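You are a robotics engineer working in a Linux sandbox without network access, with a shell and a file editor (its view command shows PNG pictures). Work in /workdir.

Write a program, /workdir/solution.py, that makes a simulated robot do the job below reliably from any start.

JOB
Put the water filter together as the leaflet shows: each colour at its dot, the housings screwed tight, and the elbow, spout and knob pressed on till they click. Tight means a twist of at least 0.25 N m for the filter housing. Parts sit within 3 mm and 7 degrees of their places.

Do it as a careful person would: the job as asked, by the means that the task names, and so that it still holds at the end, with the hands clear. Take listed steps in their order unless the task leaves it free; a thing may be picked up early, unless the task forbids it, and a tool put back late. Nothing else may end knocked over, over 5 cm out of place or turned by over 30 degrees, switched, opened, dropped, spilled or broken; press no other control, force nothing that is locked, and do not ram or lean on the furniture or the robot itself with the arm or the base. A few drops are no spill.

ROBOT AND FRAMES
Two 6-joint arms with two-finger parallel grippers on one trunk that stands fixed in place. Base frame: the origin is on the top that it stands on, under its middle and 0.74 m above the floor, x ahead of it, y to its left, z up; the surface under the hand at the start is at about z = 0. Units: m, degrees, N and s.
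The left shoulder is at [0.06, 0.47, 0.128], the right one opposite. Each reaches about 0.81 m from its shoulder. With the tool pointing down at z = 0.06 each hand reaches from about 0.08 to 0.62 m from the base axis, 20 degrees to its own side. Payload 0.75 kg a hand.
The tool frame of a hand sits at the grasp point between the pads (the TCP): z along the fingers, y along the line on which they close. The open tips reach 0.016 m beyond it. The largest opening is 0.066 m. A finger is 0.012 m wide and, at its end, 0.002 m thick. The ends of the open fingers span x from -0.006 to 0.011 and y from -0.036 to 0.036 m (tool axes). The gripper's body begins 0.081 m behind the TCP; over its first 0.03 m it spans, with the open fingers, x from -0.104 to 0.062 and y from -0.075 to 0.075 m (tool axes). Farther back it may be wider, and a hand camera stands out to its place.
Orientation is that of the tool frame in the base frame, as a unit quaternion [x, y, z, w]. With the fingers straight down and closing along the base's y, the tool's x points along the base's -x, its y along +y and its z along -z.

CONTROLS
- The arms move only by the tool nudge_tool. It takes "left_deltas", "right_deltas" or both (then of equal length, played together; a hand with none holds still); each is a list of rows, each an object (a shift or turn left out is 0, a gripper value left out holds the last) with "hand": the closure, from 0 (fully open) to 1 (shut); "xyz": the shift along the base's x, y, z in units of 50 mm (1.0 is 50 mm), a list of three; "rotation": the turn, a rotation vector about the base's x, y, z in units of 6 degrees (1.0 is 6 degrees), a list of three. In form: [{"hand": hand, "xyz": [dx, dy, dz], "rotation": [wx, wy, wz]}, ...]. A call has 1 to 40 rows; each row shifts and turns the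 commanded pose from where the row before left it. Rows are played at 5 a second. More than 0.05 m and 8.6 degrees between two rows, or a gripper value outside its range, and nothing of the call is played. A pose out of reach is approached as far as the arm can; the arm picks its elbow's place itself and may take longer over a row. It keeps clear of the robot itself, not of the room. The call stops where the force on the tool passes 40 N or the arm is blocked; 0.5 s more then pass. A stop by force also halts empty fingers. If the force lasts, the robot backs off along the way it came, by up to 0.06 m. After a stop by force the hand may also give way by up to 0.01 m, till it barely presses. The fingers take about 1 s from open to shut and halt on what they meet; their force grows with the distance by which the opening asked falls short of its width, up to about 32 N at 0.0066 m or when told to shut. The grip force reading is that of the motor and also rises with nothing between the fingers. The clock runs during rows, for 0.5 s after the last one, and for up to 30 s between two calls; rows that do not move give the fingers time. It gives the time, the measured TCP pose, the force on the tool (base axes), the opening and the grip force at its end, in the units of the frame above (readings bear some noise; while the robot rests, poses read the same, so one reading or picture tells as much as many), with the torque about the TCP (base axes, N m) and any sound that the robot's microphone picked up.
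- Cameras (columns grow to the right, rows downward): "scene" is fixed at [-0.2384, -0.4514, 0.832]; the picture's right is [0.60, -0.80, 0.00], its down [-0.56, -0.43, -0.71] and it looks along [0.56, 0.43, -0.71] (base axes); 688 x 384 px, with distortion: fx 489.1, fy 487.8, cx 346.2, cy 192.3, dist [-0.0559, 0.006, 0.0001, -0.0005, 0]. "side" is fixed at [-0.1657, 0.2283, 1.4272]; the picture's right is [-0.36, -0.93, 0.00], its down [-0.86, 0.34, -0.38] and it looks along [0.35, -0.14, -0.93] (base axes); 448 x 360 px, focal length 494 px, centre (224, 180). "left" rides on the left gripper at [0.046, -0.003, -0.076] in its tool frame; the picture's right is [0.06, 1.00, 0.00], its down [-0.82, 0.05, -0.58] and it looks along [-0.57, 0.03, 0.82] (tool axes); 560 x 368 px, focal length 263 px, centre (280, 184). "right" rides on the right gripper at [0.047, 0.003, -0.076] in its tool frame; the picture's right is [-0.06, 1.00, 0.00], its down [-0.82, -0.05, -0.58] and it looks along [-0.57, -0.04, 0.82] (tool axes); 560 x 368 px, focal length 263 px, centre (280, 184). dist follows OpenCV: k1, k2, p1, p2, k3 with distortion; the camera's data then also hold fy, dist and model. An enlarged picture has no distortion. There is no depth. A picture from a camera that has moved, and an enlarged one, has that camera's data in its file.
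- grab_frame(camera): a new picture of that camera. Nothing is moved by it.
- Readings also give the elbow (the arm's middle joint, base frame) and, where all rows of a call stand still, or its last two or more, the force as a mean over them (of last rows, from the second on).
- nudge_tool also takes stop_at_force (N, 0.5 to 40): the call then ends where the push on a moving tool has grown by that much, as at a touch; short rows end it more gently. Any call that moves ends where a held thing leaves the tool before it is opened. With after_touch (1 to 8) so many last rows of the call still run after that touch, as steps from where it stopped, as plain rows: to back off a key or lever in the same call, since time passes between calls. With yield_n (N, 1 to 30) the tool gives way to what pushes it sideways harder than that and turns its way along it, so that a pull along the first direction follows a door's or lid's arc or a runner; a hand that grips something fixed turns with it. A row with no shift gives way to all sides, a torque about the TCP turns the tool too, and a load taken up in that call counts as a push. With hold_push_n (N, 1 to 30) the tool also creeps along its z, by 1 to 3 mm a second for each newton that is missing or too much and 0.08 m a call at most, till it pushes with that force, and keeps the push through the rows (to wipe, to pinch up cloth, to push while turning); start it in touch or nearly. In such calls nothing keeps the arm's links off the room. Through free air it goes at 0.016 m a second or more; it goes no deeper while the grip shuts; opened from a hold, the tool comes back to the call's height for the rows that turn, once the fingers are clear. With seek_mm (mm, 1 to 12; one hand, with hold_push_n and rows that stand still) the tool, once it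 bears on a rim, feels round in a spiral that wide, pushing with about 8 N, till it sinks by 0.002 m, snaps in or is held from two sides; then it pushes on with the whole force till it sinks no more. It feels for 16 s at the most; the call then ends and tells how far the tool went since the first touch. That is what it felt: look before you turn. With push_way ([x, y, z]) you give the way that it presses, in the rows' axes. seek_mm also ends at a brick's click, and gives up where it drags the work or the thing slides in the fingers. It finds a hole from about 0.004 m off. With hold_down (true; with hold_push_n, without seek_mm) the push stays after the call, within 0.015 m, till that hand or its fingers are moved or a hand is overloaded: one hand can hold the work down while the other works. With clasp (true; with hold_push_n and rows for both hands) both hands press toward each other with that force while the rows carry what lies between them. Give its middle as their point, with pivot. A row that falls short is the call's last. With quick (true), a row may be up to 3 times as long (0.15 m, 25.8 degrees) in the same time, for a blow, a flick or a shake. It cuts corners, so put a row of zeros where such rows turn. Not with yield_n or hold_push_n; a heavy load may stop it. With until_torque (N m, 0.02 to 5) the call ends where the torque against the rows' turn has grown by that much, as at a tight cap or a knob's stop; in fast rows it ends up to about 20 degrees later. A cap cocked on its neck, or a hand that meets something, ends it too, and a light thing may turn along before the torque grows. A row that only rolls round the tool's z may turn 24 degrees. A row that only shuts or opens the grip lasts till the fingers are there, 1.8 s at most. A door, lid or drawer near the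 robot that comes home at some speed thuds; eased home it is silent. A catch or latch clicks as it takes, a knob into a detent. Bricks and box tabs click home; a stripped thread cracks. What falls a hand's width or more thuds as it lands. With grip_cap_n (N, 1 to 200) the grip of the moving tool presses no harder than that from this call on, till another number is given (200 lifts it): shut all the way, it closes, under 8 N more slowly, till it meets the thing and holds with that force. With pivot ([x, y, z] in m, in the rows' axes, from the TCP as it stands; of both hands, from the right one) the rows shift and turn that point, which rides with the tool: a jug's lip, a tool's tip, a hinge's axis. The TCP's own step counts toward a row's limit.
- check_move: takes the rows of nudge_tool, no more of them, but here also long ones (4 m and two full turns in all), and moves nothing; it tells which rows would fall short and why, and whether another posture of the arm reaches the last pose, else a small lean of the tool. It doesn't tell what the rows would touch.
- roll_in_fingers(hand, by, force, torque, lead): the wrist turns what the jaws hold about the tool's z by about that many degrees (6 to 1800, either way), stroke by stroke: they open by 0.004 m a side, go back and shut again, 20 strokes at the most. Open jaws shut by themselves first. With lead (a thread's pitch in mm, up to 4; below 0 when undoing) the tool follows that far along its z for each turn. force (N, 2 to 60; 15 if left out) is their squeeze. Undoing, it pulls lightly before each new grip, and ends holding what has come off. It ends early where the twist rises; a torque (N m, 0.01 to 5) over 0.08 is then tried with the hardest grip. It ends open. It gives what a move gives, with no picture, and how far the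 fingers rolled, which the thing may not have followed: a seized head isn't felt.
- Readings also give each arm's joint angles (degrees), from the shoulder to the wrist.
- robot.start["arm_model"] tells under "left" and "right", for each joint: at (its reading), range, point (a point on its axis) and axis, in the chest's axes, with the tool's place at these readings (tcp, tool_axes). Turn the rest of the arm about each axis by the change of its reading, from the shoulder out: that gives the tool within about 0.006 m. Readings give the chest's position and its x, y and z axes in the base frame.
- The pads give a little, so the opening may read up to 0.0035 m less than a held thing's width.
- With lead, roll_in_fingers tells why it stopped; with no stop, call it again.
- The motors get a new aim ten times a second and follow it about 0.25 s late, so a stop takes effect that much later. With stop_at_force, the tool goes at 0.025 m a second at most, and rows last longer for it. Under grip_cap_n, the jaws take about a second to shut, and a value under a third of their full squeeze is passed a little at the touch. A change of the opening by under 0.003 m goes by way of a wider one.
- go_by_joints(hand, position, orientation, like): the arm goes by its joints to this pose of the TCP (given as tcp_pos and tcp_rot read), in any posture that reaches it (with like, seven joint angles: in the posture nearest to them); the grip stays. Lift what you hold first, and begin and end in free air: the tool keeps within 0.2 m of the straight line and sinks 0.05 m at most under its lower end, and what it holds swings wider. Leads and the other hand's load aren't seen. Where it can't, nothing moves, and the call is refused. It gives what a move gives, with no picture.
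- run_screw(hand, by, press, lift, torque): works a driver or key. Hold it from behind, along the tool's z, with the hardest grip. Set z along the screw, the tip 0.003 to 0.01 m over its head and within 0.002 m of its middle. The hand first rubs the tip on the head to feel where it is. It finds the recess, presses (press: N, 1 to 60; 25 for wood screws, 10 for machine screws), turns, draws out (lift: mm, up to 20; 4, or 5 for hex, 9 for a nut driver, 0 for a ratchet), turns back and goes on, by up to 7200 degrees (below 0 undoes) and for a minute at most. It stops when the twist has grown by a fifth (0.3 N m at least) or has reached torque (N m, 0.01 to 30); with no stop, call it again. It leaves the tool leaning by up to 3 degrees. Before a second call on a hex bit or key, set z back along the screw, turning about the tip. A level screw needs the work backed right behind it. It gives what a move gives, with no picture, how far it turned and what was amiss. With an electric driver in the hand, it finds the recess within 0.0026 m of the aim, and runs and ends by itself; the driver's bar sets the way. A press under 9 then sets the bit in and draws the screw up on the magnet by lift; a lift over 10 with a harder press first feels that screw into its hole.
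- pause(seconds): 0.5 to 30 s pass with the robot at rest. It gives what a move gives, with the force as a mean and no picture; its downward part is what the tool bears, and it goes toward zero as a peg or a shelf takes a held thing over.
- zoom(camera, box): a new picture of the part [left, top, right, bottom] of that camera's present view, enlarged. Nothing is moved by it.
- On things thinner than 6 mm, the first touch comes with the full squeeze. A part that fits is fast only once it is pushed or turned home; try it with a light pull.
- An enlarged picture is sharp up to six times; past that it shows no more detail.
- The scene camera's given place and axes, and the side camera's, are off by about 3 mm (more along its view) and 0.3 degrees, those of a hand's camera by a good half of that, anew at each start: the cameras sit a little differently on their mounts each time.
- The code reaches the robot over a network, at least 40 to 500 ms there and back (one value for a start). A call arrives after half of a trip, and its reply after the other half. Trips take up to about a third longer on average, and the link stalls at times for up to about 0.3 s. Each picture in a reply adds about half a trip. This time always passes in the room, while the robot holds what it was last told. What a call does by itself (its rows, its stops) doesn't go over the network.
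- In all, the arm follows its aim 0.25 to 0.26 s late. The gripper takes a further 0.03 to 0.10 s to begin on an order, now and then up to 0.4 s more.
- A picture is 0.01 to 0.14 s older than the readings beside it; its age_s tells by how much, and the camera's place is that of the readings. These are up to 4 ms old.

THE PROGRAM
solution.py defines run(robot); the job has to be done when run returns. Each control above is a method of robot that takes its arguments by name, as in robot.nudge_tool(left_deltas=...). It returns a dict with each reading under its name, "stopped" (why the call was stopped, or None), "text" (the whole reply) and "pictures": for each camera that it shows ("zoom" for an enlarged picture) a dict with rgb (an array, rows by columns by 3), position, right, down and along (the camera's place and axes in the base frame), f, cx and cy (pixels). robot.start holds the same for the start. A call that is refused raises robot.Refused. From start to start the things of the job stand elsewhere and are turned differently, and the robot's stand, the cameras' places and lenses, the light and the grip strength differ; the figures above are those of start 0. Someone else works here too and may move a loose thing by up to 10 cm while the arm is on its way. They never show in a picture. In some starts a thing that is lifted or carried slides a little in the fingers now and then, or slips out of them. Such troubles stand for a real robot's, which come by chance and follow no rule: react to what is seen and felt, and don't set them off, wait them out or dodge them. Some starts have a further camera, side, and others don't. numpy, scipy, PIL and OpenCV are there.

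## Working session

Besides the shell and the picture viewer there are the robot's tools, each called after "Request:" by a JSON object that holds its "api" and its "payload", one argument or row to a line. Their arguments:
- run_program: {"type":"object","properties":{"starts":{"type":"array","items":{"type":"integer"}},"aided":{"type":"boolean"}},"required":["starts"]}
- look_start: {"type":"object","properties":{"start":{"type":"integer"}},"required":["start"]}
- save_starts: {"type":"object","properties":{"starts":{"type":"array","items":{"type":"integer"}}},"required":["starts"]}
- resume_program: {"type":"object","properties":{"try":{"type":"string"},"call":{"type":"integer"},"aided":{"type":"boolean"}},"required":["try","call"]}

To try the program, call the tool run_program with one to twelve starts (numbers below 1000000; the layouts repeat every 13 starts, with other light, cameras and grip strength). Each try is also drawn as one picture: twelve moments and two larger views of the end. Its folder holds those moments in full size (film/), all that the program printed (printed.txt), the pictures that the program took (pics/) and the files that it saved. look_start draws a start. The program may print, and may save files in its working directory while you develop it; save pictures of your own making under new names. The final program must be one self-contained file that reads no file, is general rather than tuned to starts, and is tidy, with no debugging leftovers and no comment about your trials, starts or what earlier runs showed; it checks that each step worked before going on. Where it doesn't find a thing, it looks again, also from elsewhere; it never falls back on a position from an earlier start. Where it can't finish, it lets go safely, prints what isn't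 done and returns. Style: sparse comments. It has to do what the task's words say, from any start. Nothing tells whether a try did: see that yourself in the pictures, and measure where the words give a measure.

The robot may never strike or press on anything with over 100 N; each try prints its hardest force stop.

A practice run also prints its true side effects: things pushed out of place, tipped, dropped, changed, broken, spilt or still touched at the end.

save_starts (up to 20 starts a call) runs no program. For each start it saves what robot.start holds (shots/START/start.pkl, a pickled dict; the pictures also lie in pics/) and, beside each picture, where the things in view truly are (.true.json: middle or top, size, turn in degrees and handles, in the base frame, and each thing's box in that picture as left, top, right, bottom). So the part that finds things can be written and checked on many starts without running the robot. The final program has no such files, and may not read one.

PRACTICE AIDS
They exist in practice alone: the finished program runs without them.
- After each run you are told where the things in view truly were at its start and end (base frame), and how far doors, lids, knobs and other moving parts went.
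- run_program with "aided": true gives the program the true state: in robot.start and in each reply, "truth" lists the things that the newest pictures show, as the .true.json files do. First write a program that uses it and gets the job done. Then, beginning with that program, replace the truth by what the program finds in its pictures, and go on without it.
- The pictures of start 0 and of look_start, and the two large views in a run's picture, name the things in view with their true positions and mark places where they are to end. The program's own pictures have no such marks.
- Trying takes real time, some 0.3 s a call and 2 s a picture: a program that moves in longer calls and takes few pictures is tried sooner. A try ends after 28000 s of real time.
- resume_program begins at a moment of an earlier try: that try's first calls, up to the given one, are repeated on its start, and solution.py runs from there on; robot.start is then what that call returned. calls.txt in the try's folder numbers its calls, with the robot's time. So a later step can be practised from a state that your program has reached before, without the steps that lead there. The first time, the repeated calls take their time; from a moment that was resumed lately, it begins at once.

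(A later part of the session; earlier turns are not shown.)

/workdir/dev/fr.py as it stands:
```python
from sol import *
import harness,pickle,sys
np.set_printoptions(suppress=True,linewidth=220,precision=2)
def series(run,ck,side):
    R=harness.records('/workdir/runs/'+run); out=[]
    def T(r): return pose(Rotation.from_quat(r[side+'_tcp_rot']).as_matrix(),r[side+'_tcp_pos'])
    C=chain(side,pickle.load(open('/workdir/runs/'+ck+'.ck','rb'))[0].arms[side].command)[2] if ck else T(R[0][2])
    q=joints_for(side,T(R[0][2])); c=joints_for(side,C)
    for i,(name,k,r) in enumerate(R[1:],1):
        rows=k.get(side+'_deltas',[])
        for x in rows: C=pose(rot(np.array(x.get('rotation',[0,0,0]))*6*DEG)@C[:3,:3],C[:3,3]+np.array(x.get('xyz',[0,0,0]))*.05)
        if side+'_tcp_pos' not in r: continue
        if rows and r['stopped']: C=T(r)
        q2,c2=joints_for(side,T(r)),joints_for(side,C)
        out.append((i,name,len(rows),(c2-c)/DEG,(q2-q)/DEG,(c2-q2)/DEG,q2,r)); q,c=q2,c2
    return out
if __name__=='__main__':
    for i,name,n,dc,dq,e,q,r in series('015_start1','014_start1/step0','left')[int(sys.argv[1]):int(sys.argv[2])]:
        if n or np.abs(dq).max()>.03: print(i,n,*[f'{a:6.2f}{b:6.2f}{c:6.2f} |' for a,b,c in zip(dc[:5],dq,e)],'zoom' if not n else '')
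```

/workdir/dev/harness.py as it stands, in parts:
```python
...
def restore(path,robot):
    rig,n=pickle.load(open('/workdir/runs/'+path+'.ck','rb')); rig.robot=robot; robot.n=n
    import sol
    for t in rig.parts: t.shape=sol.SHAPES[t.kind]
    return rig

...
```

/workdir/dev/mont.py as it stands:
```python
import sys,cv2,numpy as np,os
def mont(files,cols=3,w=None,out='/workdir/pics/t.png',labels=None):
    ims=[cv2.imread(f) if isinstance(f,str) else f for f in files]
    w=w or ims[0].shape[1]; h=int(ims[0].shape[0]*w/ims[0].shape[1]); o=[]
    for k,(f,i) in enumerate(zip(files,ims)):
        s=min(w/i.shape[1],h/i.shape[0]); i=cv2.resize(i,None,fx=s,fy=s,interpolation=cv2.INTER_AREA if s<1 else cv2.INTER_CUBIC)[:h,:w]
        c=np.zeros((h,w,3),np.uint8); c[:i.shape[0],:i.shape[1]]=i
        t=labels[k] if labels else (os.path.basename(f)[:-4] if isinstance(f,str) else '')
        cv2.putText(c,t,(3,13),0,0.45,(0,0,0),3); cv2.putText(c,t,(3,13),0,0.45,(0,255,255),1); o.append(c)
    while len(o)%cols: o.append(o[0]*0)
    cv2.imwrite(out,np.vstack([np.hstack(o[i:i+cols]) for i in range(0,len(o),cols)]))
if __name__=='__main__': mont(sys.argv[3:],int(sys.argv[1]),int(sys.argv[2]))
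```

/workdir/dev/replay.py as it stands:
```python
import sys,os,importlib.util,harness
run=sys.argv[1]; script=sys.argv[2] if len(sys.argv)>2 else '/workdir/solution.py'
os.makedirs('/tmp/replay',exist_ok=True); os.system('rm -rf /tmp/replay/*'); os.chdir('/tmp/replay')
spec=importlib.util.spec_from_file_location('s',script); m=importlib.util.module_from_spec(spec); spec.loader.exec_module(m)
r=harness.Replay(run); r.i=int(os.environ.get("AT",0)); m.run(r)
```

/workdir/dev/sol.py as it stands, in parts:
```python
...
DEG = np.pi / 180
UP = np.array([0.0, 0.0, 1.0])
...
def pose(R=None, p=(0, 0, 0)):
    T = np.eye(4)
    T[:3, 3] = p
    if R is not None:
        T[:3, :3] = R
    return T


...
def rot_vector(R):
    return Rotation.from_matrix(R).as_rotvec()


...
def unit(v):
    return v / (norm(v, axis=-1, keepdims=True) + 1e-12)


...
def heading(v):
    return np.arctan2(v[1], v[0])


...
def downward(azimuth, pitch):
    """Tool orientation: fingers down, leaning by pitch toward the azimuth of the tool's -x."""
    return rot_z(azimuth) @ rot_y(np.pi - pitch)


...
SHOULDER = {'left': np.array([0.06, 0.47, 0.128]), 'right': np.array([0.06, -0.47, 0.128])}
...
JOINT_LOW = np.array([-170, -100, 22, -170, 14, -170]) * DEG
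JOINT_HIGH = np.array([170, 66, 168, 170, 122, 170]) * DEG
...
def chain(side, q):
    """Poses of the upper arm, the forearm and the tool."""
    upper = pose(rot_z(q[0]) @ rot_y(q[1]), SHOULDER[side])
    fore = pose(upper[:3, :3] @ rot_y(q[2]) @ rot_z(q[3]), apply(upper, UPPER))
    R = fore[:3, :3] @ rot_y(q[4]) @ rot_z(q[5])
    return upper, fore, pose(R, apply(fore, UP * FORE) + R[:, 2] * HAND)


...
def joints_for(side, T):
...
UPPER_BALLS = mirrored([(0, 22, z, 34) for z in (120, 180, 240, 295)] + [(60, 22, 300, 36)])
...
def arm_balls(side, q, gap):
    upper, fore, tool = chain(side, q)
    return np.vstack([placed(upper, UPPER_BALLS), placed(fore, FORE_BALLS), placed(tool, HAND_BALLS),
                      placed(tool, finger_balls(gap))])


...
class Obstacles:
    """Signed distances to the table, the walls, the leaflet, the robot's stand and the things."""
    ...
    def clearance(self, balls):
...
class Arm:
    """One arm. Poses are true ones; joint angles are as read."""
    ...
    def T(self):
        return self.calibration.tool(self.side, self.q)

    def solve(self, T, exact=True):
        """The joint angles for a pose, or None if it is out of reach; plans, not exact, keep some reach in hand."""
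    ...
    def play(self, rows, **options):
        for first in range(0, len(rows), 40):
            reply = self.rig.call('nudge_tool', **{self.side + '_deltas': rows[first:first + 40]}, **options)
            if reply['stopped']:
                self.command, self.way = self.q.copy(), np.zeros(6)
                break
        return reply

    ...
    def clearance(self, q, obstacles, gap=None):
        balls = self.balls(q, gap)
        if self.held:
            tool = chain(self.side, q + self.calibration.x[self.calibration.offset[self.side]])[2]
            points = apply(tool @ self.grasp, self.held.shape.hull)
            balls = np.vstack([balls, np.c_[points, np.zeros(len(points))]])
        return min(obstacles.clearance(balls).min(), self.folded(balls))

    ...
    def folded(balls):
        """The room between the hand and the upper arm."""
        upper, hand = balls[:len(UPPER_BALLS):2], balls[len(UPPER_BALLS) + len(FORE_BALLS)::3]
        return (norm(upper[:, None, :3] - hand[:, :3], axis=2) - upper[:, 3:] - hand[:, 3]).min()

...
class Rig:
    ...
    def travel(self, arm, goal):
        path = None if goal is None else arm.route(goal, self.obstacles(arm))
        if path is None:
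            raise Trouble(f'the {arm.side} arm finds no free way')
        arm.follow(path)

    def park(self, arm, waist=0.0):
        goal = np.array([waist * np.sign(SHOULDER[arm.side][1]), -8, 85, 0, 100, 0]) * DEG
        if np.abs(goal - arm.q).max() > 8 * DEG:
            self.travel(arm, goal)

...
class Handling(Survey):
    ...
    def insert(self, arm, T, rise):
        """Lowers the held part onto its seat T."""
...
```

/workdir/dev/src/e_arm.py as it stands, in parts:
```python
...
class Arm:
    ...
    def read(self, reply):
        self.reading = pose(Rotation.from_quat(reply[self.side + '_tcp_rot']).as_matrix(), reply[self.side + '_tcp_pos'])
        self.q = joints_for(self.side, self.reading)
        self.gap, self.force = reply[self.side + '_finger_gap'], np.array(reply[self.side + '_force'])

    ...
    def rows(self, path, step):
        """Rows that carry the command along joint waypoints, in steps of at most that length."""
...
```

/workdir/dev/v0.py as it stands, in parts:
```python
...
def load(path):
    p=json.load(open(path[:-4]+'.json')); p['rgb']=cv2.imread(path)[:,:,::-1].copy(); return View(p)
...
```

```bash
cd /workdir/dev; python3 - <<'EOF'
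from fr import *
S=series('016_start1','014_start1/step0','left')
for i,name,n,dc,dq,e,q,r in S[1:48]:
    print(i,r['clock'],r['left_joint angles'],e[:5],r['left_force'])
print(S[5][-1]['text'][:700])
EOF
```

```text
2 189.1 [49.5, 46.5, 0.0, 36.5, 2.9, 88.6, -2.1] [ 0.13 -0.1  -0.32  0.02 -0.17] [-4.6, 6.0, -2.1]
3 189.9 [49.5, 46.5, 0.0, 36.4, 2.9, 88.3, -2.1] [ 0.12 -0.16 -0.16  0.09  0.23] [-1.4, 2.1, 0.0]
4 190.7 [49.5, 46.8, 0.0, 36.2, 2.9, 88.8, -2.1] [ 0.16 -0.51  0.15  0.   -0.3 ] [-5.2, 5.2, -1.3]
5 191.5 [49.5, 46.8, 0.0, 36.2, 2.9, 88.8, -2.1] [ 0.15 -0.53  0.2   0.01 -0.22] [-2.5, 1.8, -0.8]
6 192.3 [49.5, 46.7, 0.0, 37.1, 2.9, 88.0, -2.1] [ 0.12 -0.4  -0.95  0.06  0.79] [3.1, -3.6, 1.9]
7 193.1 [49.5, 46.7, 0.0, 37.3, 2.9, 88.0, -2.1] [ 0.16 -0.38 -1.06 -0.05  0.94] [3.2, -2.7, 1.0]
8 193.8 [49.5, 46.7, 0.0, 37.8, 2.9, 87.7, -2.1] [ 0.11 -0.38 -1.56  0.04  1.31] [4.8, -4.8, 1.4]
9 194.6 [49.5, 46.7, 0.0, 37.8, 2.9, 87.7, -2.1] [ 0.11 -0.38 -1.56  0.04  1.41] [4.0, -4.5, 2.1]
10 195.4 [49.5, 46.7, 0.0, 37.6, 2.8, 88.6, -2.1] [ 0.11 -0.42 -1.27  0.    0.5 ] [-1.3, 2.2, -1.6]
11 196.2 [49.5, 46.7, 0.0, 37.6, 2.8, 88.6, -2.1] [ 0.16 -0.46 -1.18 -0.15  0.61] [1.0, -0.2, 0.3]
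12 197.0 [49.5, 46.7, 0.0, 37.6, 2.8, 88.6, -2.1] [ 0.15 -0.49 -1.1  -0.15  0.67] [1.3, -0.5, -0.4]
13 197.8 [49.5, 46.7, 0.0, 37.6, 2.8, 88.6, -2.1] [ 0.15 -0.49 -1.08 -0.15  0.54] [1.0, 0.1, 0.3]
14 198.6 [49.5, 46.7, 0.0, 37.3, 2.8, 88.7, -2.1] [ 0.12 -0.4  -1.1  -0.09  0.52] [-3.8, 3.3, -2.5]
15 199.4 [49.5, 46.7, 0.0, 37.3, 2.8, 88.7, -2.1] [ 0.13 -0.28 -1.29 -0.14  0.59] [-4.6, 3.9, -2.0]
16 200.1 [49.5, 46.7, 0.0, 37.3, 2.8, 88.7, -2.1] [ 0.13 -0.34 -1.15 -0.14  0.42] [-3.0, 4.6, -1.0]
17 200.9 [49.5, 46.7, 0.0, 36.7, 2.8, 88.8, -2.1] [ 0.1  -0.3  -0.65 -0.06  0.18] [-0.5, 0.4, 0.3]
18 201.7 [49.5, 46.7, 0.0, 36.9, 2.9, 88.4, -2.1] [ 0.09 -0.5  -0.5   0.15  0.22] [3.2, -3.5, 1.3]
19 202.5 [49.5, 46.7, 0.0, 37.6, 2.8, 87.8, -2.1] [ 0.12 -0.44 -1.23 -0.11  0.8 ] [-1.1, 1.0, -0.8]
20 203.3 [49.5, 46.7, 0.0, 37.6, 2.8, 88.0, -2.1] [ 0.1  -0.32 -1.43 -0.06  0.69] [-2.2, 3.7, -1.1]
21 204.1 [49.5, 46.7, 0.0, 37.5, 2.8, 88.0, -2.1] [ 0.09 -0.36 -1.33 -0.06  0.52] [-1.3, 3.2, -1.0]
22 204.9 [49.5, 46.7, 0.0, 37.1, 2.8, 88.2, -2.1] [ 0.12 -0.42 -0.79 -0.11  0.06] [-4.2, 4.7, -0.9]
23 205.7 [49.5, 46.7, 0.0, 37.1, 2.8, 88.3, -2.1] [ 0.12 -0.43 -0.77 -0.11  0.13] [-4.6, 5.2, -1.5]
24 206.4 [49.5, 46.7, 0.0, 37.0, 2.8, 88.3, -2.1] [ 0.12 -0.49 -0.63 -0.11  0.16] [-3.7, 4.1, -2.0]
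25 207.2 [49.5, 46.7, 0.0, 37.1, 2.8, 88.1, -2.1] [ 0.1  -0.45 -0.7  -0.05  0.44] [0.5, -1.2, 0.3]
26 208.0 [49.5, 46.7, 0.0, 37.2, 2.8, 87.9, -2.1] [ 0.12 -0.31 -1.15 -0.14  1.06] [3.0, -3.7, 1.2]
27 208.8 [49.5, 46.7, 0.0, 37.9, 2.8, 87.5, -2.1] [ 0.11 -0.34 -1.7  -0.12  1.39] [5.0, -4.3, 1.5]
28 209.6 [49.5, 46.6, 0.0, 38.0, 2.8, 87.4, -2.1] [ 0.11 -0.33 -1.73 -0.12  1.51] [4.6, -5.4, 1.7]
29 210.4 [49.5, 46.7, 0.0, 37.6, 2.8, 88.5, -2.4] [ 0.09 -0.35 -1.36 -0.08  0.63] [-2.9, 3.3, -1.1]
30 211.2 [49.4, 46.7, 0.0, 37.6, 2.8, 88.4, -2.4] [ 0.08 -0.5  -1.06 -0.07  0.58] [0.5, -1.7, 0.0]
31 212.0 [49.4, 46.7, 0.0, 37.6, 2.8, 88.4, -2.4] [ 0.08 -0.5  -1.03 -0.07  0.66] [0.7, -0.9, 0.2]
32 212.8 [49.4, 46.6, 0.0, 37.7, 2.8, 88.2, -2.4] [ 0.07 -0.37 -1.31 -0.06  1.15] [3.7, -4.5, 1.0]
33 213.6 [49.4, 46.6, 0.0, 38.1, 2.8, 88.0, -2.5] [ 0.06 -0.37 -1.78  0.03  1.36] [5.0, -5.5, 2.0]
34 214.3 [49.4, 46.6, 0.0, 38.1, 2.7, 88.1, -2.5] [ 0.08 -0.33 -1.79 -0.03  1.14] [0.6, -1.2, -0.1]
35 215.1 [49.4, 46.6, 0.0, 38.1, 2.7, 88.2, -2.5] [ 0.06 -0.45 -1.56  0.12  0.93] [-0.5, 0.5, -1.6]
36 215.9 [49.4, 46.6, 0.0, 38.1, 2.7, 88.3, -2.5] [ 0.06 -0.35 -1.74  0.22  0.99] [1.0, -1.4, 0.2]
37 216.7 [49.4, 46.6, 0.0, 38.1, 2.7, 88.4, -2.5] [ 0.06 -0.26 -1.88  0.32  1.05] [-1.4, 1.2, -0.5]
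38 217.5 [49.4, 46.6, 0.0, 37.8, 2.7, 88.6, -2.5] [ 0.04 -0.37 -1.43  0.42  0.71] [-2.7, 3.5, -1.8]
39 218.3 [49.4, 46.6, 0.0, 37.8, 2.7, 88.6, -2.5] [ 0.03 -0.4  -1.33  0.52  0.64] [-2.2, 2.7, -1.2]
40 219.1 [49.4, 46.6, 0.0, 37.7, 2.1, 88.5, -2.6] [ 0.09 -0.31 -1.47 -0.04  0.78] [-1.7, 2.3, -1.7]
41 219.9 [49.4, 46.6, 0.0, 37.7, 2.1, 88.7, -2.6] [ 0.07 -0.32 -1.43  0.1   0.64] [-2.5, 3.8, -1.7]
42 220.7 [49.4, 46.6, 0.0, 37.7, 2.1, 88.7, -2.6] [ 0.1  -0.42 -1.19  0.1   0.46] [-3.2, 3.4, -1.9]
43 221.4 [49.4, 46.6, 0.0, 37.7, 2.1, 88.7, -2.6] [ 0.07 -0.21 -1.59  0.06  0.79] [-3.3, 3.0, -1.0]
44 222.2 [49.4, 46.6, 0.0, 37.4, 2.1, 88.8, -2.6] [ 0.07 -0.3  -1.22 -0.09  0.61] [-3.9, 4.7, -1.5]
45 223.0 [49.4, 46.6, 0.0, 37.4, 2.1, 88.8, -2.6] [ 0.06 -0.27 -1.25 -0.19  0.62] [-3.1, 2.4, -1.5]
46 223.8 [49.4, 46.6, 0.0, 37.4, 2.1, 88.8, -2.6] [ 0.06 -0.27 -1.22 -0.29  0.59] [-2.1, 3.3, -1.8]
47 224.6 [49.4, 46.6, 0.0, 37.4, 2.2, 88.8, -2.6] [ 0.04 -0.32 -1.12 -0.13  0.52] [-1.9, 2.4, -0.7]
48 225.4 [49.4, 46.6, 0.0, 37.4, 2.2, 88.8, -2.6] [ 0.03 -0.35 -1.04 -0.23  0.48] [-1.1, 0.1, -0.2]
clock: 192.3
left_tcp_pos: [0.4328, 0.0181, 0.1248]
left_tcp_rot: [0.435, 0.897, -0.052, 0.055]
left_force: [3.1, -3.6, 1.9]
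left_wrist_torque: [-0.01, 0.06, 0.02]
left_finger_gap: 0.0661
left_grip_force: 0.0
left_joint angles: [49.5, 46.7, 0.0, 37.1, 2.9, 88.0, -2.1]
left_elbow: [0.2315, 0.2728, 0.2892]
right_tcp_pos: [0.3783, -0.4703, 0.3026]
right_tcp_rot: [0.001, 1.0, 0.002, 0.025]
right_force: [2.2, -0.4, 1.9]
right_wrist_torque: [-0.06, -0.04, -0.03]
right_finger_gap: 0.0663
right_grip_force: 0.1
right_joint angles: [-0.2, -8.2, 0.0, 85.0, 0.2, 100.3, 0.0]
right_elbow: [0.0792, -0.472, 0.4373]
left joints allow a turn about the tool's z of: [170.0, -170.0]
chest position: [-0.0001, -0.
```

```bash
cd /workdir/dev; cat > ../solution.py <<'EOF'
import sys; sys.path.insert(0,'/workdir/dev')
from sol import *
import harness
@harness.logged
def run(robot):
    rig=harness.restore('014_start1/step0',robot)
    arm=rig.arms['left']; rig.park(rig.arms['right'])
    for pitch in(10,28):
      goal=pose(downward(heading(np.array([.436,.015,0])-SHOULDER['left']),pitch*DEG),(.436,.015,.13))
      rig.travel(arm,arm.solve(goal))
      rad=unit((goal[:3,3]-SHOULDER['left'])*[1,1,0]); A=np.array([rad,np.cross(UP,rad),UP])
      def step(dq):
        a=chain('left',arm.command)[2]; arm.command=arm.command+dq; b=chain('left',arm.command)[2]
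        return arm.play([{'xyz':((b[:3,3]-a[:3,3])/.05).tolist(),'rotation':(rot_vector(b[:3,:3]@a[:3,:3].T)/(6*DEG)).tolist()}])
      for j,s,n in((4,0,4),(4,.001,4),(4,.1,8),(4,.4,3),(1,.5,4)):
        p0=arm.reading[:3,3].copy(); out=[]
        for sign in(1,-1,1):
            for k in range(n):
                r=step(np.eye(6)[j]*s*sign*DEG); out.append(np.r_[A@(arm.reading[:3,3]-p0)*1e3,np.array(r['left_joint angles'])[[1,3,5]]])
        print('pitch',pitch,'joint',j,'step',s); 
        for r in np.array(out).T[[0,2,3,4,5]]: print(' '.join(f'{x:5.1f}' for x in r))
    return robot.clock
EOF
```

```text
(no output)
```

Request:
{"api": "resume_program", "payload": {
  "try": "014_start1",
  "call": 186
}}

```text
start 1: the program ran to its end; ended at 299 s after 141 calls; force stops 0; side effects: none; picture: runs/017_start1/film.png
truly, at the start (base frame, m): filter base middle [0.405, 0.015, 0.043], turned -90.0 degrees; housing seal middle [0.157, 0.114, 0.003], turned 165.0 degrees; cartridge washer middle [0.493, 0.211, 0.015], turned 81.0 degrees; sediment cartridge middle [0.502, 0.307, 0.043], turned -86.0 degrees; cartridge cap middle [0.122, -0.162, 0.006], turned 111.0 degrees; housing seal middle [0.261, 0.208, 0.015], turned -63.0 degrees; cartridge washer middle [0.416, 0.292, 0.015], turned -12.0 degrees; carbon cartridge middle [0.43, 0.396, 0.043], turned -85.0 degrees; cartridge cap middle [0.346, -0.473, 0.006], turned 174.0 degrees; housing seal middle [0.274, 0.11, 0.015], turned -153.0 degrees; cartridge washer middle [0.102, 0.226, 0.003], turned 176.0 degrees; mineral cartridge middle [0.17, 0.209, 0.031], turned -23.0 degrees; cartridge cap middle [0.529, -0.349, 0.013], turned 129.0 degrees; flow limiter middle [0.202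, -0.027, 0.009], turned -26.0 degrees; check valve middle [0.235, -0.239, 0.021], turned -54.0 degrees; filter housing middle [0.45, -0.175, 0.057], turned -90.0 degrees
truly, at the end (base frame, m): filter base middle [0.405, 0.015, 0.043], turned -90.0 degrees; housing seal middle [0.435, -0.069, 0.041], turned 47.0 degrees; cartridge washer middle [0.493, 0.211, 0.015], turned 81.0 degrees; sediment cartridge middle [0.502, 0.307, 0.043], turned -86.0 degrees; cartridge cap middle [0.122, -0.162, 0.006], turned 111.0 degrees; housing seal middle [0.435, 0.101, 0.041], turned -61.0 degrees; cartridge washer middle [0.416, 0.292, 0.015], turned -12.0 degrees; carbon cartridge middle [0.43, 0.396, 0.043], turned -85.0 degrees; cartridge cap middle [0.346, -0.473, 0.006], turned 174.0 degrees; housing seal middle [0.435, 0.016, 0.041], turned -152.0 degrees; cartridge washer middle [0.102, 0.226, 0.003], turned 176.0 degrees; mineral cartridge middle [0.17, 0.209, 0.031], turned -23.0 degrees; cartridge cap middle [0.529, -0.349, 0.013], turned 129.0 degrees; flow limiter middle [0.202, -0.027, 0.009], turned -26.0 degrees; check valve middle [0.235, -0.239, 0.021], turned -54.0 degrees; filter housing middle [0.45, -0.175, 0.057], turned -90.0 degrees
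299.3 cpu 0
```

```bash
cd /workdir; cat runs/017_start1/out.txt
```

```text
pitch 10 joint 4 step 0
  0.6   0.7   0.7   0.7   0.8   0.9   0.9   1.0   1.1   1.1   1.2   1.3
  0.4   0.4   0.5   0.5   0.5   0.6   0.6   0.6   0.6   0.6   0.6   0.6
 46.5  46.5  46.5  46.5  46.6  46.6  46.6  46.6  46.6  46.6  46.6  46.6
 36.3  36.3  36.3  36.3  36.2  36.2  36.2  36.2  36.1  36.1  36.1  36.1
 88.6  88.6  88.6  88.6  88.6  88.6  88.6  88.6  88.6  88.6  88.6  88.6
pitch 10 joint 4 step 0.001
  0.2   0.2   0.3   0.4   0.4   0.4   0.4   0.5   0.5   0.6   0.6   0.6
 -0.1  -0.1  -0.1  -0.2  -0.2  -0.2  -0.2  -0.2  -0.3  -0.3  -0.3  -0.4
 46.6  46.7  46.7  46.7  46.7  46.7  46.7  46.7  46.7  46.7  46.7  46.7
 36.1  36.1  36.0  36.0  36.0  36.0  36.0  36.0  36.0  36.0  36.0  35.9
 88.5  88.5  88.5  88.5  88.5  88.5  88.5  88.5  88.5  88.5  88.5  88.5
pitch 10 joint 4 step 0.1
  0.6  -1.4  -0.7  -1.1  -1.7  -2.2  -4.5  -4.3  -4.3  -4.4  -4.0  -4.0  -1.5  -1.4  -1.5  -1.5  -1.5  -1.5  -1.5  -3.5  -3.4  -3.4  -3.3  -5.7
 -1.3  -2.0  -2.2  -4.2  -7.4  -8.8  -9.3  -9.2  -9.2  -9.1  -5.5  -5.4  -7.4  -7.5  -7.5  -7.4  -7.4  -7.3  -7.3  -7.5  -7.4  -7.3  -8.9  -9.4
 46.7  46.7  46.7  46.7  46.7  46.7  46.7  46.7  46.7  46.7  46.7  46.7  46.7  46.7  46.7  46.7  46.7  46.6  46.6  46.7  46.7  46.6  46.6  46.6
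 36.3  36.3  36.4  36.7  37.4  37.7  37.7  37.7  37.7  37.7  37.0  37.0  37.5  37.5  37.5  37.5  37.5  37.5  37.5  37.5  37.4  37.4  37.8  37.8
 88.1  88.7  88.4  88.2  87.8  87.6  88.3  88.2  88.2  88.3  88.8  88.8  87.7  87.6  87.6  87.6  87.6  87.6  87.6  88.3  88.3  88.3  87.9  88.6
pitch 10 joint 4 step 0.4
  0.3  -2.2  -1.6  -2.4  -1.4   0.7   1.3   0.9  -2.2
  0.2   0.3   0.5   1.1   1.6   1.9   1.8   0.9   0.8
 46.6  46.6  46.6  46.6  46.6  46.6  46.6  46.6  46.6
 37.8  37.7  37.7  37.5  37.5  37.4  37.5  37.7  37.6
 88.5  89.3  89.2  89.5  89.3  88.7  88.5  88.5  89.4
pitch 10 joint 1 step 0.5
  0.1  -1.0  -0.7  -0.5  -0.4  -1.1   0.5   0.5   0.3  -0.0   0.4  -0.6
  0.3  -4.4 -10.2 -14.1 -14.0 -11.5 -11.0  -6.9  -6.6  -6.5  -6.9 -10.7
 46.6  47.2  47.7  47.9  48.0  48.1  48.0  47.6  47.5  47.5  47.5  47.8
 37.6  37.4  37.4  37.8  37.5  37.0  37.0  37.1  37.2  37.2  37.2  37.4
 89.3  89.9  89.7  89.3  89.4  90.2  89.7  89.6  89.6  89.7  89.5  89.7
pitch 28 joint 4 step 0
 -0.0  -0.2  -0.2  -0.3  -0.6  -0.7  -0.7  -0.8  -0.9  -0.9  -1.0  -0.9
 -0.1  -0.1   0.0   0.1   0.4   0.5   0.6   0.7   0.7   0.8   0.9   1.1
 30.0  30.0  30.0  30.0  30.0  29.9  29.9  29.9  29.9  29.9  29.9  29.8
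 70.0  70.0  70.0  70.1  70.1  70.1  70.1  70.1  70.1  70.2  70.2  70.2
 53.7  53.7  53.7  53.7  53.7  53.7  53.7  53.7  53.7  53.7  53.7  53.7
pitch 28 joint 4 step 0.001
 -0.1  -0.2  -0.2  -0.2  -0.2  -0.2  -0.4  -0.4  -0.4  -0.4  -0.5  -0.5
  0.1   0.2   0.2   0.3   0.4   0.5   0.4   0.5   0.5   0.6   0.7   0.8
 29.8  29.8  29.8  29.8  29.8  29.7  29.7  29.7  29.7  29.7  29.7  29.7
 70.2  70.2  70.2  70.2  70.2  70.3  70.3  70.3  70.3  70.3  70.3  70.3
 53.7  53.7  53.7  53.7  53.7  53.7  53.7  53.7  53.7  53.7  53.7  53.7
pitch 28 joint 4 step 0.1
 -0.0   0.1  -0.5  -0.5  -0.5  -2.7  -2.7  -2.7  -2.7  -2.7  -2.1  -2.2  -2.1  -1.5  -1.4  -1.4  -1.4  -1.3  -1.1  -1.2  -1.2  -1.2  -1.4  -3.4
  0.1  -0.5  -0.7  -0.6  -0.6  -2.2  -2.1  -2.0  -1.9  -1.8  -1.6  -1.5  -1.4  -0.6  -0.5  -0.4  -0.2  -0.1   0.0   0.0   0.0   0.0   0.0  -0.8
 29.7  29.6  29.6  29.6  29.6  29.6  29.6  29.6  29.6  29.6  29.5  29.5  29.5  29.5  29.5  29.5  29.5  29.5  29.5  29.5  29.5  29.4  29.4  29.4
 70.3  70.5  70.5  70.5  70.5  70.6  70.6  70.6  70.6  70.6  70.6  70.6  70.6  70.6  70.6  70.6  70.6  70.6  70.6  70.6  70.6  70.6  70.6  70.6
 53.6  53.4  53.6  53.5  53.5  54.1  54.2  54.2  54.2  54.2  53.9  53.9  53.9  53.7  53.7  53.7  53.7  53.7  53.7  53.7  53.7  53.7  53.7  54.4
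pitch 28 joint 4 step 0.4
 -0.1  -2.2  -2.1  -2.1  -0.8   0.4  -1.9  -1.9  -4.1
  0.0  -0.9  -0.8  -0.8   0.0   0.4  -0.5  -0.4  -1.5
 29.4  29.4  29.4  29.4  29.4  29.4  29.4  29.4  29.4
 70.6  70.6  70.7  70.7  70.7  70.7  70.7  70.7  70.7
 54.4  55.0  54.9  54.9  54.5  54.2  54.9  54.9  55.6
pitch 28 joint 1 step 0.5
  0.5   1.2   1.0   0.6   0.1   0.5  -0.7  -0.4   0.3   0.5   0.3   0.7
  0.5  -0.2  -4.2 -11.3 -11.7 -11.5 -11.5  -6.7  -6.0  -5.8  -6.9  -9.0
 29.4  29.5  29.8  30.5  30.5  30.5  30.5  30.0  30.0  30.0  30.1  30.3
 70.7  70.6  70.7  70.6  70.7  70.7  70.6  70.6  70.6  70.6  70.6  70.6
 55.4  55.3  55.3  55.4  55.6  55.4  55.7  55.8  55.6  55.4  55.5  55.4
```

```bash
cd /workdir/dev; python3 - <<'EOF'
s=open('../solution.py').read()
a=s.index("        a=chain('left'"); b=s.index("      for j,s,n")
s=s[:a]+'''        rows=[]
        for d in (dq+np.eye(6)[5]*1.6*DEG,-np.eye(6)[5]*1.6*DEG):
            a=chain('left',arm.command)[2]; arm.command=arm.command+d; b=chain('left',arm.command)[2]
            rows.append({'xyz':((b[:3,3]-a[:3,3])/.05).tolist(),'rotation':(rot_vector(b[:3,:3]@a[:3,:3].T)/(6*DEG)).tolist()})
        return arm.play(rows)
'''+s[b:]
s=s.replace("((4,0,4),(4,.001,4),(4,.1,8),(4,.4,3),(1,.5,4))","((4,.1,8),(3,.1,8),(1,.3,7))").replace("[[1,3,5]]","[[1,3,5,4]]").replace("T[[0,2,3,4,5]]","T[[0,1,2,4,5] if j!=3 else [1,2,6]]")
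open('../solution.py','w').write(s)
EOF
```

```text
(no output)
```

Request:
{"api": "resume_program", "payload": {
  "try": "014_start1",
  "call": 186
}}

```text
start 1: the program ran to its end; ended at 329 s after 141 calls; force stops 0; side effects: none; picture: runs/018_start1/film.png
truly, at the start (base frame, m): filter base middle [0.405, 0.015, 0.043], turned -90.0 degrees; housing seal middle [0.157, 0.114, 0.003], turned 165.0 degrees; cartridge washer middle [0.493, 0.211, 0.015], turned 81.0 degrees; sediment cartridge middle [0.502, 0.307, 0.043], turned -86.0 degrees; cartridge cap middle [0.122, -0.162, 0.006], turned 111.0 degrees; housing seal middle [0.261, 0.208, 0.015], turned -63.0 degrees; cartridge washer middle [0.416, 0.292, 0.015], turned -12.0 degrees; carbon cartridge middle [0.43, 0.396, 0.043], turned -85.0 degrees; cartridge cap middle [0.346, -0.473, 0.006], turned 174.0 degrees; housing seal middle [0.274, 0.11, 0.015], turned -153.0 degrees; cartridge washer middle [0.102, 0.226, 0.003], turned 176.0 degrees; mineral cartridge middle [0.17, 0.209, 0.031], turned -23.0 degrees; cartridge cap middle [0.529, -0.349, 0.013], turned 129.0 degrees; flow limiter middle [0.202, -0.027, 0.009], turned -26.0 degrees; check valve middle [0.235, -0.239, 0.021], turned -54.0 degrees; filter housing middle [0.45, -0.175, 0.057], turned -90.0 degrees
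truly, at the end (base frame, m): filter base middle [0.405, 0.015, 0.043], turned -90.0 degrees; housing seal middle [0.435, -0.069, 0.041], turned 47.0 degrees; cartridge washer middle [0.493, 0.211, 0.015], turned 81.0 degrees; sediment cartridge middle [0.502, 0.307, 0.043], turned -86.0 degrees; cartridge cap middle [0.122, -0.162, 0.006], turned 111.0 degrees; housing seal middle [0.435, 0.101, 0.041], turned -61.0 degrees; cartridge washer middle [0.416, 0.292, 0.015], turned -12.0 degrees; carbon cartridge middle [0.43, 0.396, 0.043], turned -85.0 degrees; cartridge cap middle [0.346, -0.473, 0.006], turned 174.0 degrees; housing seal middle [0.435, 0.016, 0.041], turned -152.0 degrees; cartridge washer middle [0.102, 0.226, 0.003], turned 176.0 degrees; mineral cartridge middle [0.17, 0.209, 0.031], turned -23.0 degrees; cartridge cap middle [0.529, -0.349, 0.013], turned 129.0 degrees; flow limiter middle [0.202, -0.027, 0.009], turned -26.0 degrees; check valve middle [0.235, -0.239, 0.021], turned -54.0 degrees; filter housing middle [0.45, -0.175, 0.057], turned -90.0 degrees
328.6 cpu 0
```

```bash
cd /workdir; cat runs/018_start1/out.txt
```

```text
pitch 10 joint 4 step 0.1
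  2.5   1.2   0.9  -0.6  -2.2  -1.2  -1.3  -2.2  -3.7  -0.5  -0.8  -1.5  -0.2  -0.2  -1.4  -0.8   0.4  -0.8  -0.6  -1.2  -1.6  -0.1  -1.1  -1.6
 -0.1  -0.1   0.2  -0.1  -0.3  -0.0  -0.1  -0.1   0.1   0.5   0.4  -0.1   0.1   0.1   0.4   0.5   0.5   0.8   0.5   1.0   0.8   0.6   1.4   0.8
 -2.6  -3.2  -4.9 -10.8  -9.2  -9.2  -9.8 -12.4 -12.3  -8.5  -8.5  -7.7  -6.4 -12.4 -10.5 -10.2 -10.0  -9.9  -5.5  -5.7  -6.2  -5.8  -6.1  -6.5
 36.2  36.2  36.6  37.7  37.4  37.4  37.6  38.1  38.0  37.4  37.4  37.2  37.0  38.3  37.8  37.8  37.8  37.8  36.9  37.0  37.0  37.1  37.1  37.1
 88.1  88.4  88.2  87.7  88.4  88.0  88.0  87.8  88.3  87.9  88.0  88.3  88.1  87.1  87.8  87.6  87.3  87.6  88.4  88.4  88.6  88.1  88.3  88.4
pitch 10 joint 3 step 0.1
  0.7   0.7   1.4   1.8   2.0   2.3   3.3   2.5   3.2   2.2   1.8   1.5   1.4   1.2   0.9   0.7   1.2   1.0   1.6   2.1   2.5   3.3   2.9   3.9
  0.1   0.1   0.3   0.6   0.0   0.4  -0.3  -0.2  -0.7  -0.4  -0.9  -0.2  -0.1   0.2  -0.8  -0.8   0.2   1.2   4.4   1.0   0.8  -3.2  -2.3  -2.8
  2.7   2.8   2.6   2.4   2.3   2.3   2.0   2.1   2.0   2.3   2.5   2.5   2.6   2.7   2.7   2.8   2.7   2.7   2.6   2.4   2.3   2.1   2.2   1.9
pitch 10 joint 1 step 0.3
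 -0.3   0.7  -0.4  -0.5  -1.0   0.3   0.4   0.0   0.4  -1.1   1.3  -0.3   1.1   0.0  -0.3  -0.6  -0.5   1.0  -0.2  -0.8  -0.9
 -0.7  -0.2  -0.5  -0.3  -0.4  -1.0  -0.9  -0.3  -0.3  -0.9  -0.5  -0.5  -0.3  -0.4  -0.5  -0.6   0.0  -0.5   0.1  -0.9  -0.3
  3.1  -0.5  -1.8  -3.8  -9.3 -10.3 -11.9 -13.7 -13.7 -12.3 -12.1 -11.5  -8.9  -7.2  -6.9  -6.6  -6.5  -7.2  -8.9 -12.0 -14.3
 36.9  37.7  37.4  37.4  37.0  36.9  37.0  37.2  37.2  36.9  36.9  36.8  37.1  37.1  37.1  37.0  37.0  37.2  36.9  37.3  37.2
 89.0  88.0  88.6  88.7  89.1  88.7  88.5  88.5  88.5  89.1  88.4  89.0  88.3  88.6  88.8  88.9  88.9  88.3  88.9  88.7  88.8
pitch 28 joint 4 step 0.1
 -0.9  -1.2  -1.4  -3.2  -3.2  -3.3  -4.5  -4.2  -4.4  -4.7  -3.7  -4.0  -2.1  -1.6  -2.9  -2.6  -2.6  -1.8  -3.2  -3.2  -4.2  -3.4  -4.8  -3.4
 -0.6  -0.4  -0.5  -0.3  -0.3   0.5   0.4   0.4   0.5   0.6   0.5   0.5   0.8   0.7   1.2   1.2   1.4   1.5   1.6   1.5   2.0   1.7   1.6   1.7
  0.0  -1.0  -2.3  -3.0  -2.8  -2.7  -3.3  -2.9  -2.8  -2.4  -1.6  -1.5  -0.6  -0.2  -0.7  -0.3   0.1   0.3   0.0   0.1  -0.1   0.5   0.2   1.5
 69.9  70.1  70.5  70.5  70.5  70.6  70.6  70.5  70.5  70.5  70.5  70.5  70.5  70.5  70.5  70.5  70.5  70.5  70.5  70.5  70.5  70.5  70.4  70.3
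 53.9  53.9  53.4  53.9  53.9  53.9  54.3  54.2  54.3  54.4  54.0  54.1  53.6  53.5  53.9  53.8  53.8  53.5  54.0  54.0  54.2  53.9  54.7  54.2
pitch 28 joint 3 step 0.1
  0.2   0.3   0.6   1.3   1.9   1.9   2.6   2.1   2.3   2.2   1.7   1.7   1.3   1.3   1.2   0.8   1.4   0.8   0.8   2.0   2.2   2.2   3.4   3.4
 -0.3   0.5   0.5  -0.3  -0.1  -0.1   0.0   0.0  -0.1  -0.1   0.0   0.4   0.5   0.5   0.5   0.9   0.0   0.6   0.5   0.9   0.8   0.9   0.6   1.4
  2.7   2.8   2.7   2.5   2.2   2.3   2.0   2.2   2.1   2.2   2.4   2.4   2.6   2.6   2.6   2.8   2.5   2.8   2.8   2.4   2.3   2.3   1.9   2.0
pitch 28 joint 1 step 0.3
  0.1  -0.8   0.3  -0.4  -0.7  -0.8  -0.4  -0.4  -0.7  -1.0  -0.5  -1.0   0.2  -0.4  -1.4  -0.0  -0.9  -0.3  -1.1  -1.3  -0.5
  0.0  -0.1  -0.7  -0.0  -0.1  -0.8   0.5   0.2   0.1  -0.1  -0.4  -0.4  -0.4  -0.2   0.1   0.3   0.3   0.3   0.9   0.7   0.3
  0.1  -0.5  -0.6  -5.1  -8.0 -12.6 -13.6 -13.7 -14.0 -14.1 -13.4 -13.5  -8.1  -6.3  -6.6  -6.0  -6.4  -6.1  -8.4 -12.5 -12.9
 70.5  70.5  70.5  70.5  70.5  70.5  70.5  70.5  70.5  70.5  70.5  70.5  70.5  70.6  70.6  70.5  70.5  70.5  70.5  70.5  70.5
 54.1  54.3  54.0  54.2  54.3  54.4  54.2  54.2  54.3  54.4  54.2  54.4  54.0  54.2  54.5  54.1  54.4  54.2  54.4  54.4  54.2
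```

```bash
cd /workdir/dev
python3 - <<'EOF'
from fr import *
S=series('015_start1','014_start1/step0','left')
for i,name,n,dc,dq,e,q,r in S:
    if (136<=i<=139 or i>=200) and n: print(i,n,r['clock'],r['left_tcp_pos'],r['left_joint angles'],e,r['left_force'],r['left_finger_gap'],r['stopped'], r['text'].split('\n')[0][:100] if not r['text'].startswith('clock') else '')
EOF
ls ../runs/015_start1/film; cd ../runs/015_start1; python3 /workdir/dev/mont.py 2 640 fits/028_sight.jpg film/$(ls film | tail -1)
```

```text
136 1 304.5 [0.4295, 0.3986, 0.0679] [9.8, 2.8, 0.0, 120.4, 3.3, 42.1, -1.4] [ 0.43 -0.1  -0.29 -0.03  0.54  0.41] [3.5, -1.1, -0.2] 0.0498 None 
137 1 305.7 [0.4295, 0.4002, 0.0675] [9.6, 2.8, 0.0, 120.4, 3.1, 42.2, -1.6] [ 0.19 -0.21 -0.19 -0.04  0.3  -0.04] [1.6, -0.4, 0.1] 0.0348 None 
138 3 306.9 [0.4283, 0.4007, 0.0883] [9.6, 0.4, 0.0, 118.8, 2.8, 46.0, -1.5] [ 0.24 -0.4  -0.99 -0.26  0.22  0.38] [-0.2, -0.4, -3.1] 0.0348 None 
139 14 309.1 [0.4904, 0.2803, 0.2369] [22.8, 11.8, 0.0, 74.3, 2.3, 79.0, 0.0] [0. 0. 0. 0. 0. 0.] [4.5, -1.1, 1.5] 0.0 stopped in row 8 (left hand): the held thing left the tool; the commanded pose is now the measured one 
201 1 353.2 [0.3685, 0.5481, 0.3125] [-14.6, -8.2, 0.0, 83.1, 0.6, 101.5, -0.5] [ 0.7   0.71  0.95  0.62 -1.18 -0.13] [-3.1, -5.5, -2.9] 0.0494 None 
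202 19 357.7 [0.2302, 0.536, 0.079] [3.0, -34.9, 0.0, 154.0, -26.9, 55.7, -103.3] [-2.9   2.01  2.68  4.62 -4.1  -6.68] [0.7, -0.5, 0.6] 0.0494 None 
205 3 359.1 [0.2346, 0.5467, 0.0506] [2.0, -28.9, 0.0, 158.2, -35.1, 46.2, -95.1] [-2.2   3.6   2.11  6.65 -4.02 -9.17] [0.6, 1.3, 1.5] 0.0494 None 
208 4 360.8 [0.2363, 0.5525, 0.0439] [-0.9, -27.0, 0.0, 158.5, -35.8, 43.0, -96.0] [ -1.61   5.77   2.26   9.99  -5.56 -12.67] [-0.3, 0.1, 2.1] 0.0494 None 
209 1 361.6 [0.2362, 0.5525, 0.0437] [-0.9, -27.0, 0.0, 158.6, -35.8, 42.9, -96.0] [ -0.3    8.65   3.35  12.85  -8.41 -15.37] [0.0, -0.8, 1.4] 0.0494 None 
210 1 362.4 [0.236, 0.5525, 0.0436] [-0.9, -27.0, 0.0, 158.6, -35.9, 42.9, -96.0] [  1.    11.58   4.4   15.75 -11.3  -18.09] [0.3, 0.0, 1.3] 0.0494 None 
211 1 363.2 [0.2359, 0.5525, 0.0435] [-0.9, -27.0, 0.0, 158.6, -35.9, 42.9, -96.0] [  2.3   14.48   5.43  18.63 -14.18 -20.81] [0.8, -1.1, 1.3] 0.0494 None 
212 1 364.0 [0.2358, 0.5525, 0.0434] [-0.9, -27.0, 0.0, 158.6, -35.9, 42.9, -95.9] [  3.73  17.28   6.47  21.4  -17.18 -23.22] [-0.1, 0.4, 1.4] 0.0494 None 
213 1 364.8 [0.2358, 0.5523, 0.0433] [-0.9, -27.0, 0.0, 158.7, -35.9, 42.9, -95.9] [  5.13  20.16   7.5   24.28 -20.09 -25.78] [0.7, -0.6, 1.0] 0.0494 None 
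214 1 365.5 [0.2357, 0.5524, 0.0433] [-0.9, -27.0, 0.0, 158.7, -35.9, 42.9, -95.9] [  6.46  23.08   8.51  27.19 -22.98 -28.46] [-0.6, -0.3, 1.2] 0.0494 None 
215 1 366.9 [0.2398, 0.5543, 0.0473] [-0.9, -27.1, 0.0, 158.1, -36.9, 43.1, -95.7] [  6.62  23.2    9.07  26.2  -23.27 -28.19] [2.3, 0.6, 8.0] 0.0002 None 
216 5 368.5 [0.2756, 0.5588, 0.1522] [2.9, -34.7, 0.0, 142.1, -34.5, 61.9, -104.1] [  3.8    3.38  12.89  -1.8  -13.27  -2.62] [0.3, -0.2, -1.1] 0.0002 None 
217 1 370.1 [0.2759, 0.5582, 0.1531] [3.1, -34.9, 0.0, 142.0, -34.4, 61.9, -104.3] [  4.06   3.47  12.97  -1.89 -13.41  -2.62] [0.4, -0.7, -0.5] 0.066 None 
218 3 371.3 [0.3125, 0.5637, 0.2638] [5.1, -32.9, 0.0, 122.1, -37.1, 74.2, -110.5] [ 2.26 -3.53 15.03 -4.52 -7.54 -2.28] [-1.7, -0.2, -1.1] 0.066 None 
219 24 376.7 [0.2178, 0.5242, 0.319] [-17.8, -39.6, 0.0, 106.4, -1.0, 102.7, 5.5] [ 10.75 -18.07  25.72  -4.77 -15.35  10.27] [1.1, -0.5, 1.1] 0.066 None 
221 6 378.6 [0.292, 0.4984, 0.3304] [-6.4, -17.9, 0.0, 88.9, -0.8, 113.1, 62.2] [ -6.51 -13.45  26.62   5.98 -18.7   -5.63] [-1.7, 0.2, -2.2] 0.066 None 
223 9 381.0 [0.3806, 0.4818, 0.3742] [-1.4, 4.1, 0.0, 55.9, -1.4, 125.7, 19.7] [ -1.62 -11.63  28.12  -1.53 -25.77  19.9 ] [-3.3, 0.4, -2.8] 0.066 None 
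00_73s.png
01_90s.png
02_102s.png
03_123s.png
04_145s.png
05_165s.png
06_197s.png
07_219s.png
08_257s.png
09_300s.png
10_334s.png
11_381s.png
```

View /workdir/pics/t.png

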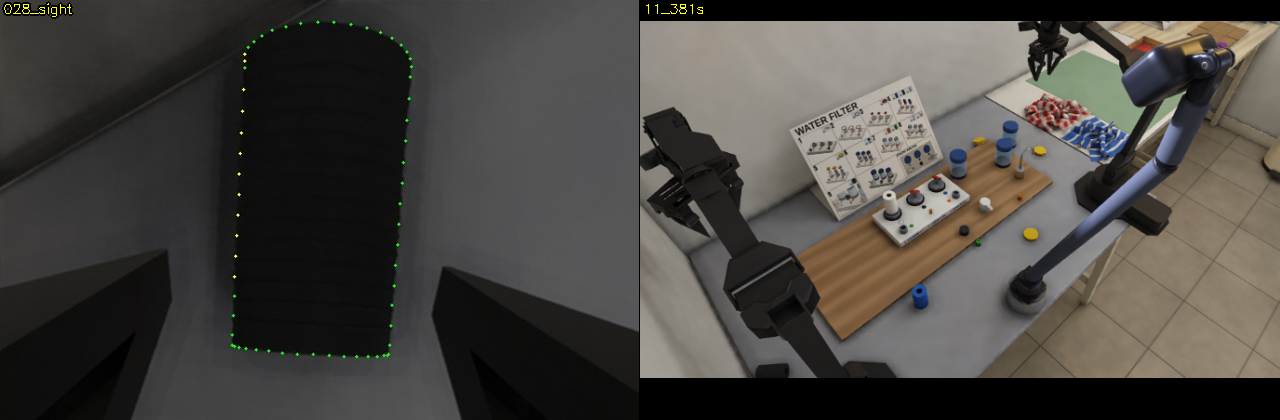

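```bash
cd /workdir/dev; cat > ../solution.py <<'EOF'
import sys; sys.path.insert(0,'/workdir/dev')
from sol import *
import harness,pickle
@harness.logged
def run(robot):
    rig=harness.restore('014_start1/step0',robot)
    arm=rig.arms['left']; rig.park(rig.arms['right']); rig.park(arm)
    rng=np.random.default_rng(0); out=[]
    ob=Obstacles(rig.board,[],floor=-1); ob.walls=ob.walls+9
    while len(out)<330:
        a=rng.uniform(-100,30)*DEG; r=rng.uniform(.12,.27)
        R=downward(a+rng.uniform(-180,180)*DEG,rng.uniform(-30,50)*DEG)
        T=pose(R,SHOULDER['left']*[1,1,0]+[r*np.cos(a),r*np.sin(a),rng.uniform(.02,.15)])
        q=joints_for('left',T)
        if not((q>JOINT_LOW).all() and (q<JOINT_HIGH).all()): continue
        b=arm_balls('left',q,.05); f=arm.folded(b); c=ob.clearance(b[len(UPPER_BALLS):]).min()
        if not(-.01<min(f,c)<.05): continue
        q0=arm.command; rows=[]
        P=[chain('left',q0+(q-q0)*s)[2] for s in np.linspace(0,1,7)]
        rows=[{'xyz':((b[:3,3]-a[:3,3])/.05).tolist(),'rotation':(rot_vector(b[:3,:3]@a[:3,:3].T)/(6*DEG)).tolist()} for a,b in zip(P,P[1:])]
        try: r=robot.check_move(left_deltas=rows)
        except robot.Refused as e: print('refused',e); break
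        out.append((q,f,c,r['text']))
    pickle.dump(out,open('cm.pkl','wb')); print(r.keys())
    return robot.clock
EOF
```

```text
(no output)
```

Request:
{"api": "resume_program", "payload": {
  "try": "014_start1",
  "call": 186
}}

```text
start 1: the program ran to its end; ended at 212 s after 331 calls; force stops 0; side effects: none; picture: runs/019_start1/film.png
truly, at the start (base frame, m): filter base middle [0.405, 0.015, 0.043], turned -90.0 degrees; housing seal middle [0.157, 0.114, 0.003], turned 165.0 degrees; cartridge washer middle [0.493, 0.211, 0.015], turned 81.0 degrees; sediment cartridge middle [0.502, 0.307, 0.043], turned -86.0 degrees; cartridge cap middle [0.122, -0.162, 0.006], turned 111.0 degrees; housing seal middle [0.261, 0.208, 0.015], turned -63.0 degrees; cartridge washer middle [0.416, 0.292, 0.015], turned -12.0 degrees; carbon cartridge middle [0.43, 0.396, 0.043], turned -85.0 degrees; cartridge cap middle [0.346, -0.473, 0.006], turned 174.0 degrees; housing seal middle [0.274, 0.11, 0.015], turned -153.0 degrees; cartridge washer middle [0.102, 0.226, 0.003], turned 176.0 degrees; mineral cartridge middle [0.17, 0.209, 0.031], turned -23.0 degrees; cartridge cap middle [0.529, -0.349, 0.013], turned 129.0 degrees; flow limiter middle [0.202, -0.027, 0.009], turned -26.0 degrees; check valve middle [0.235, -0.239, 0.021], turned -54.0 degrees; filter housing middle [0.45, -0.175, 0.057], turned -90.0 degrees
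truly, at the end (base frame, m): filter base middle [0.405, 0.015, 0.043], turned -90.0 degrees; housing seal middle [0.435, -0.069, 0.041], turned 47.0 degrees; cartridge washer middle [0.493, 0.211, 0.015], turned 81.0 degrees; sediment cartridge middle [0.502, 0.307, 0.043], turned -86.0 degrees; cartridge cap middle [0.122, -0.162, 0.006], turned 111.0 degrees; housing seal middle [0.435, 0.101, 0.041], turned -61.0 degrees; cartridge washer middle [0.416, 0.292, 0.015], turned -12.0 degrees; carbon cartridge middle [0.43, 0.396, 0.043], turned -85.0 degrees; cartridge cap middle [0.346, -0.473, 0.006], turned 174.0 degrees; housing seal middle [0.435, 0.016, 0.041], turned -152.0 degrees; cartridge washer middle [0.102, 0.226, 0.003], turned 176.0 degrees; mineral cartridge middle [0.17, 0.209, 0.031], turned -23.0 degrees; cartridge cap middle [0.529, -0.349, 0.013], turned 129.0 degrees; flow limiter middle [0.202, -0.027, 0.009], turned -26.0 degrees; check valve middle [0.235, -0.239, 0.021], turned -54.0 degrees; filter housing middle [0.45, -0.175, 0.057], turned -90.0 degrees
185.9 cpu 1
```

```bash
cd /workdir; cat runs/019_start1/out.txt | cut -c1-300; python3 - <<'EOF'
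import pickle,numpy as np,re,collections
o=pickle.load(open('/workdir/runs/019_start1/cm.pkl','rb'))
c=collections.Counter(re.sub(r'[-\d.]+','#',t)[:330] for *_,t in o)
for k,v in c.most_common(7): print(v,k)
EOF
```

```text
dict_keys(['stopped', 'text', 'every row is in reach', 'pictures'])
266 every row is in reach
36 left hand would fall short: row # (row #: the arm would meet the robot's body; short by # m and # degrees; no clear posture reaches the last pose from here; it does with the tool turned by [#, #, #] degrees about the base axes)
28 left hand would fall short: row # (row #: the arm would meet the robot's body; short by # m and # degrees; no clear posture reaches the last pose from here)
```

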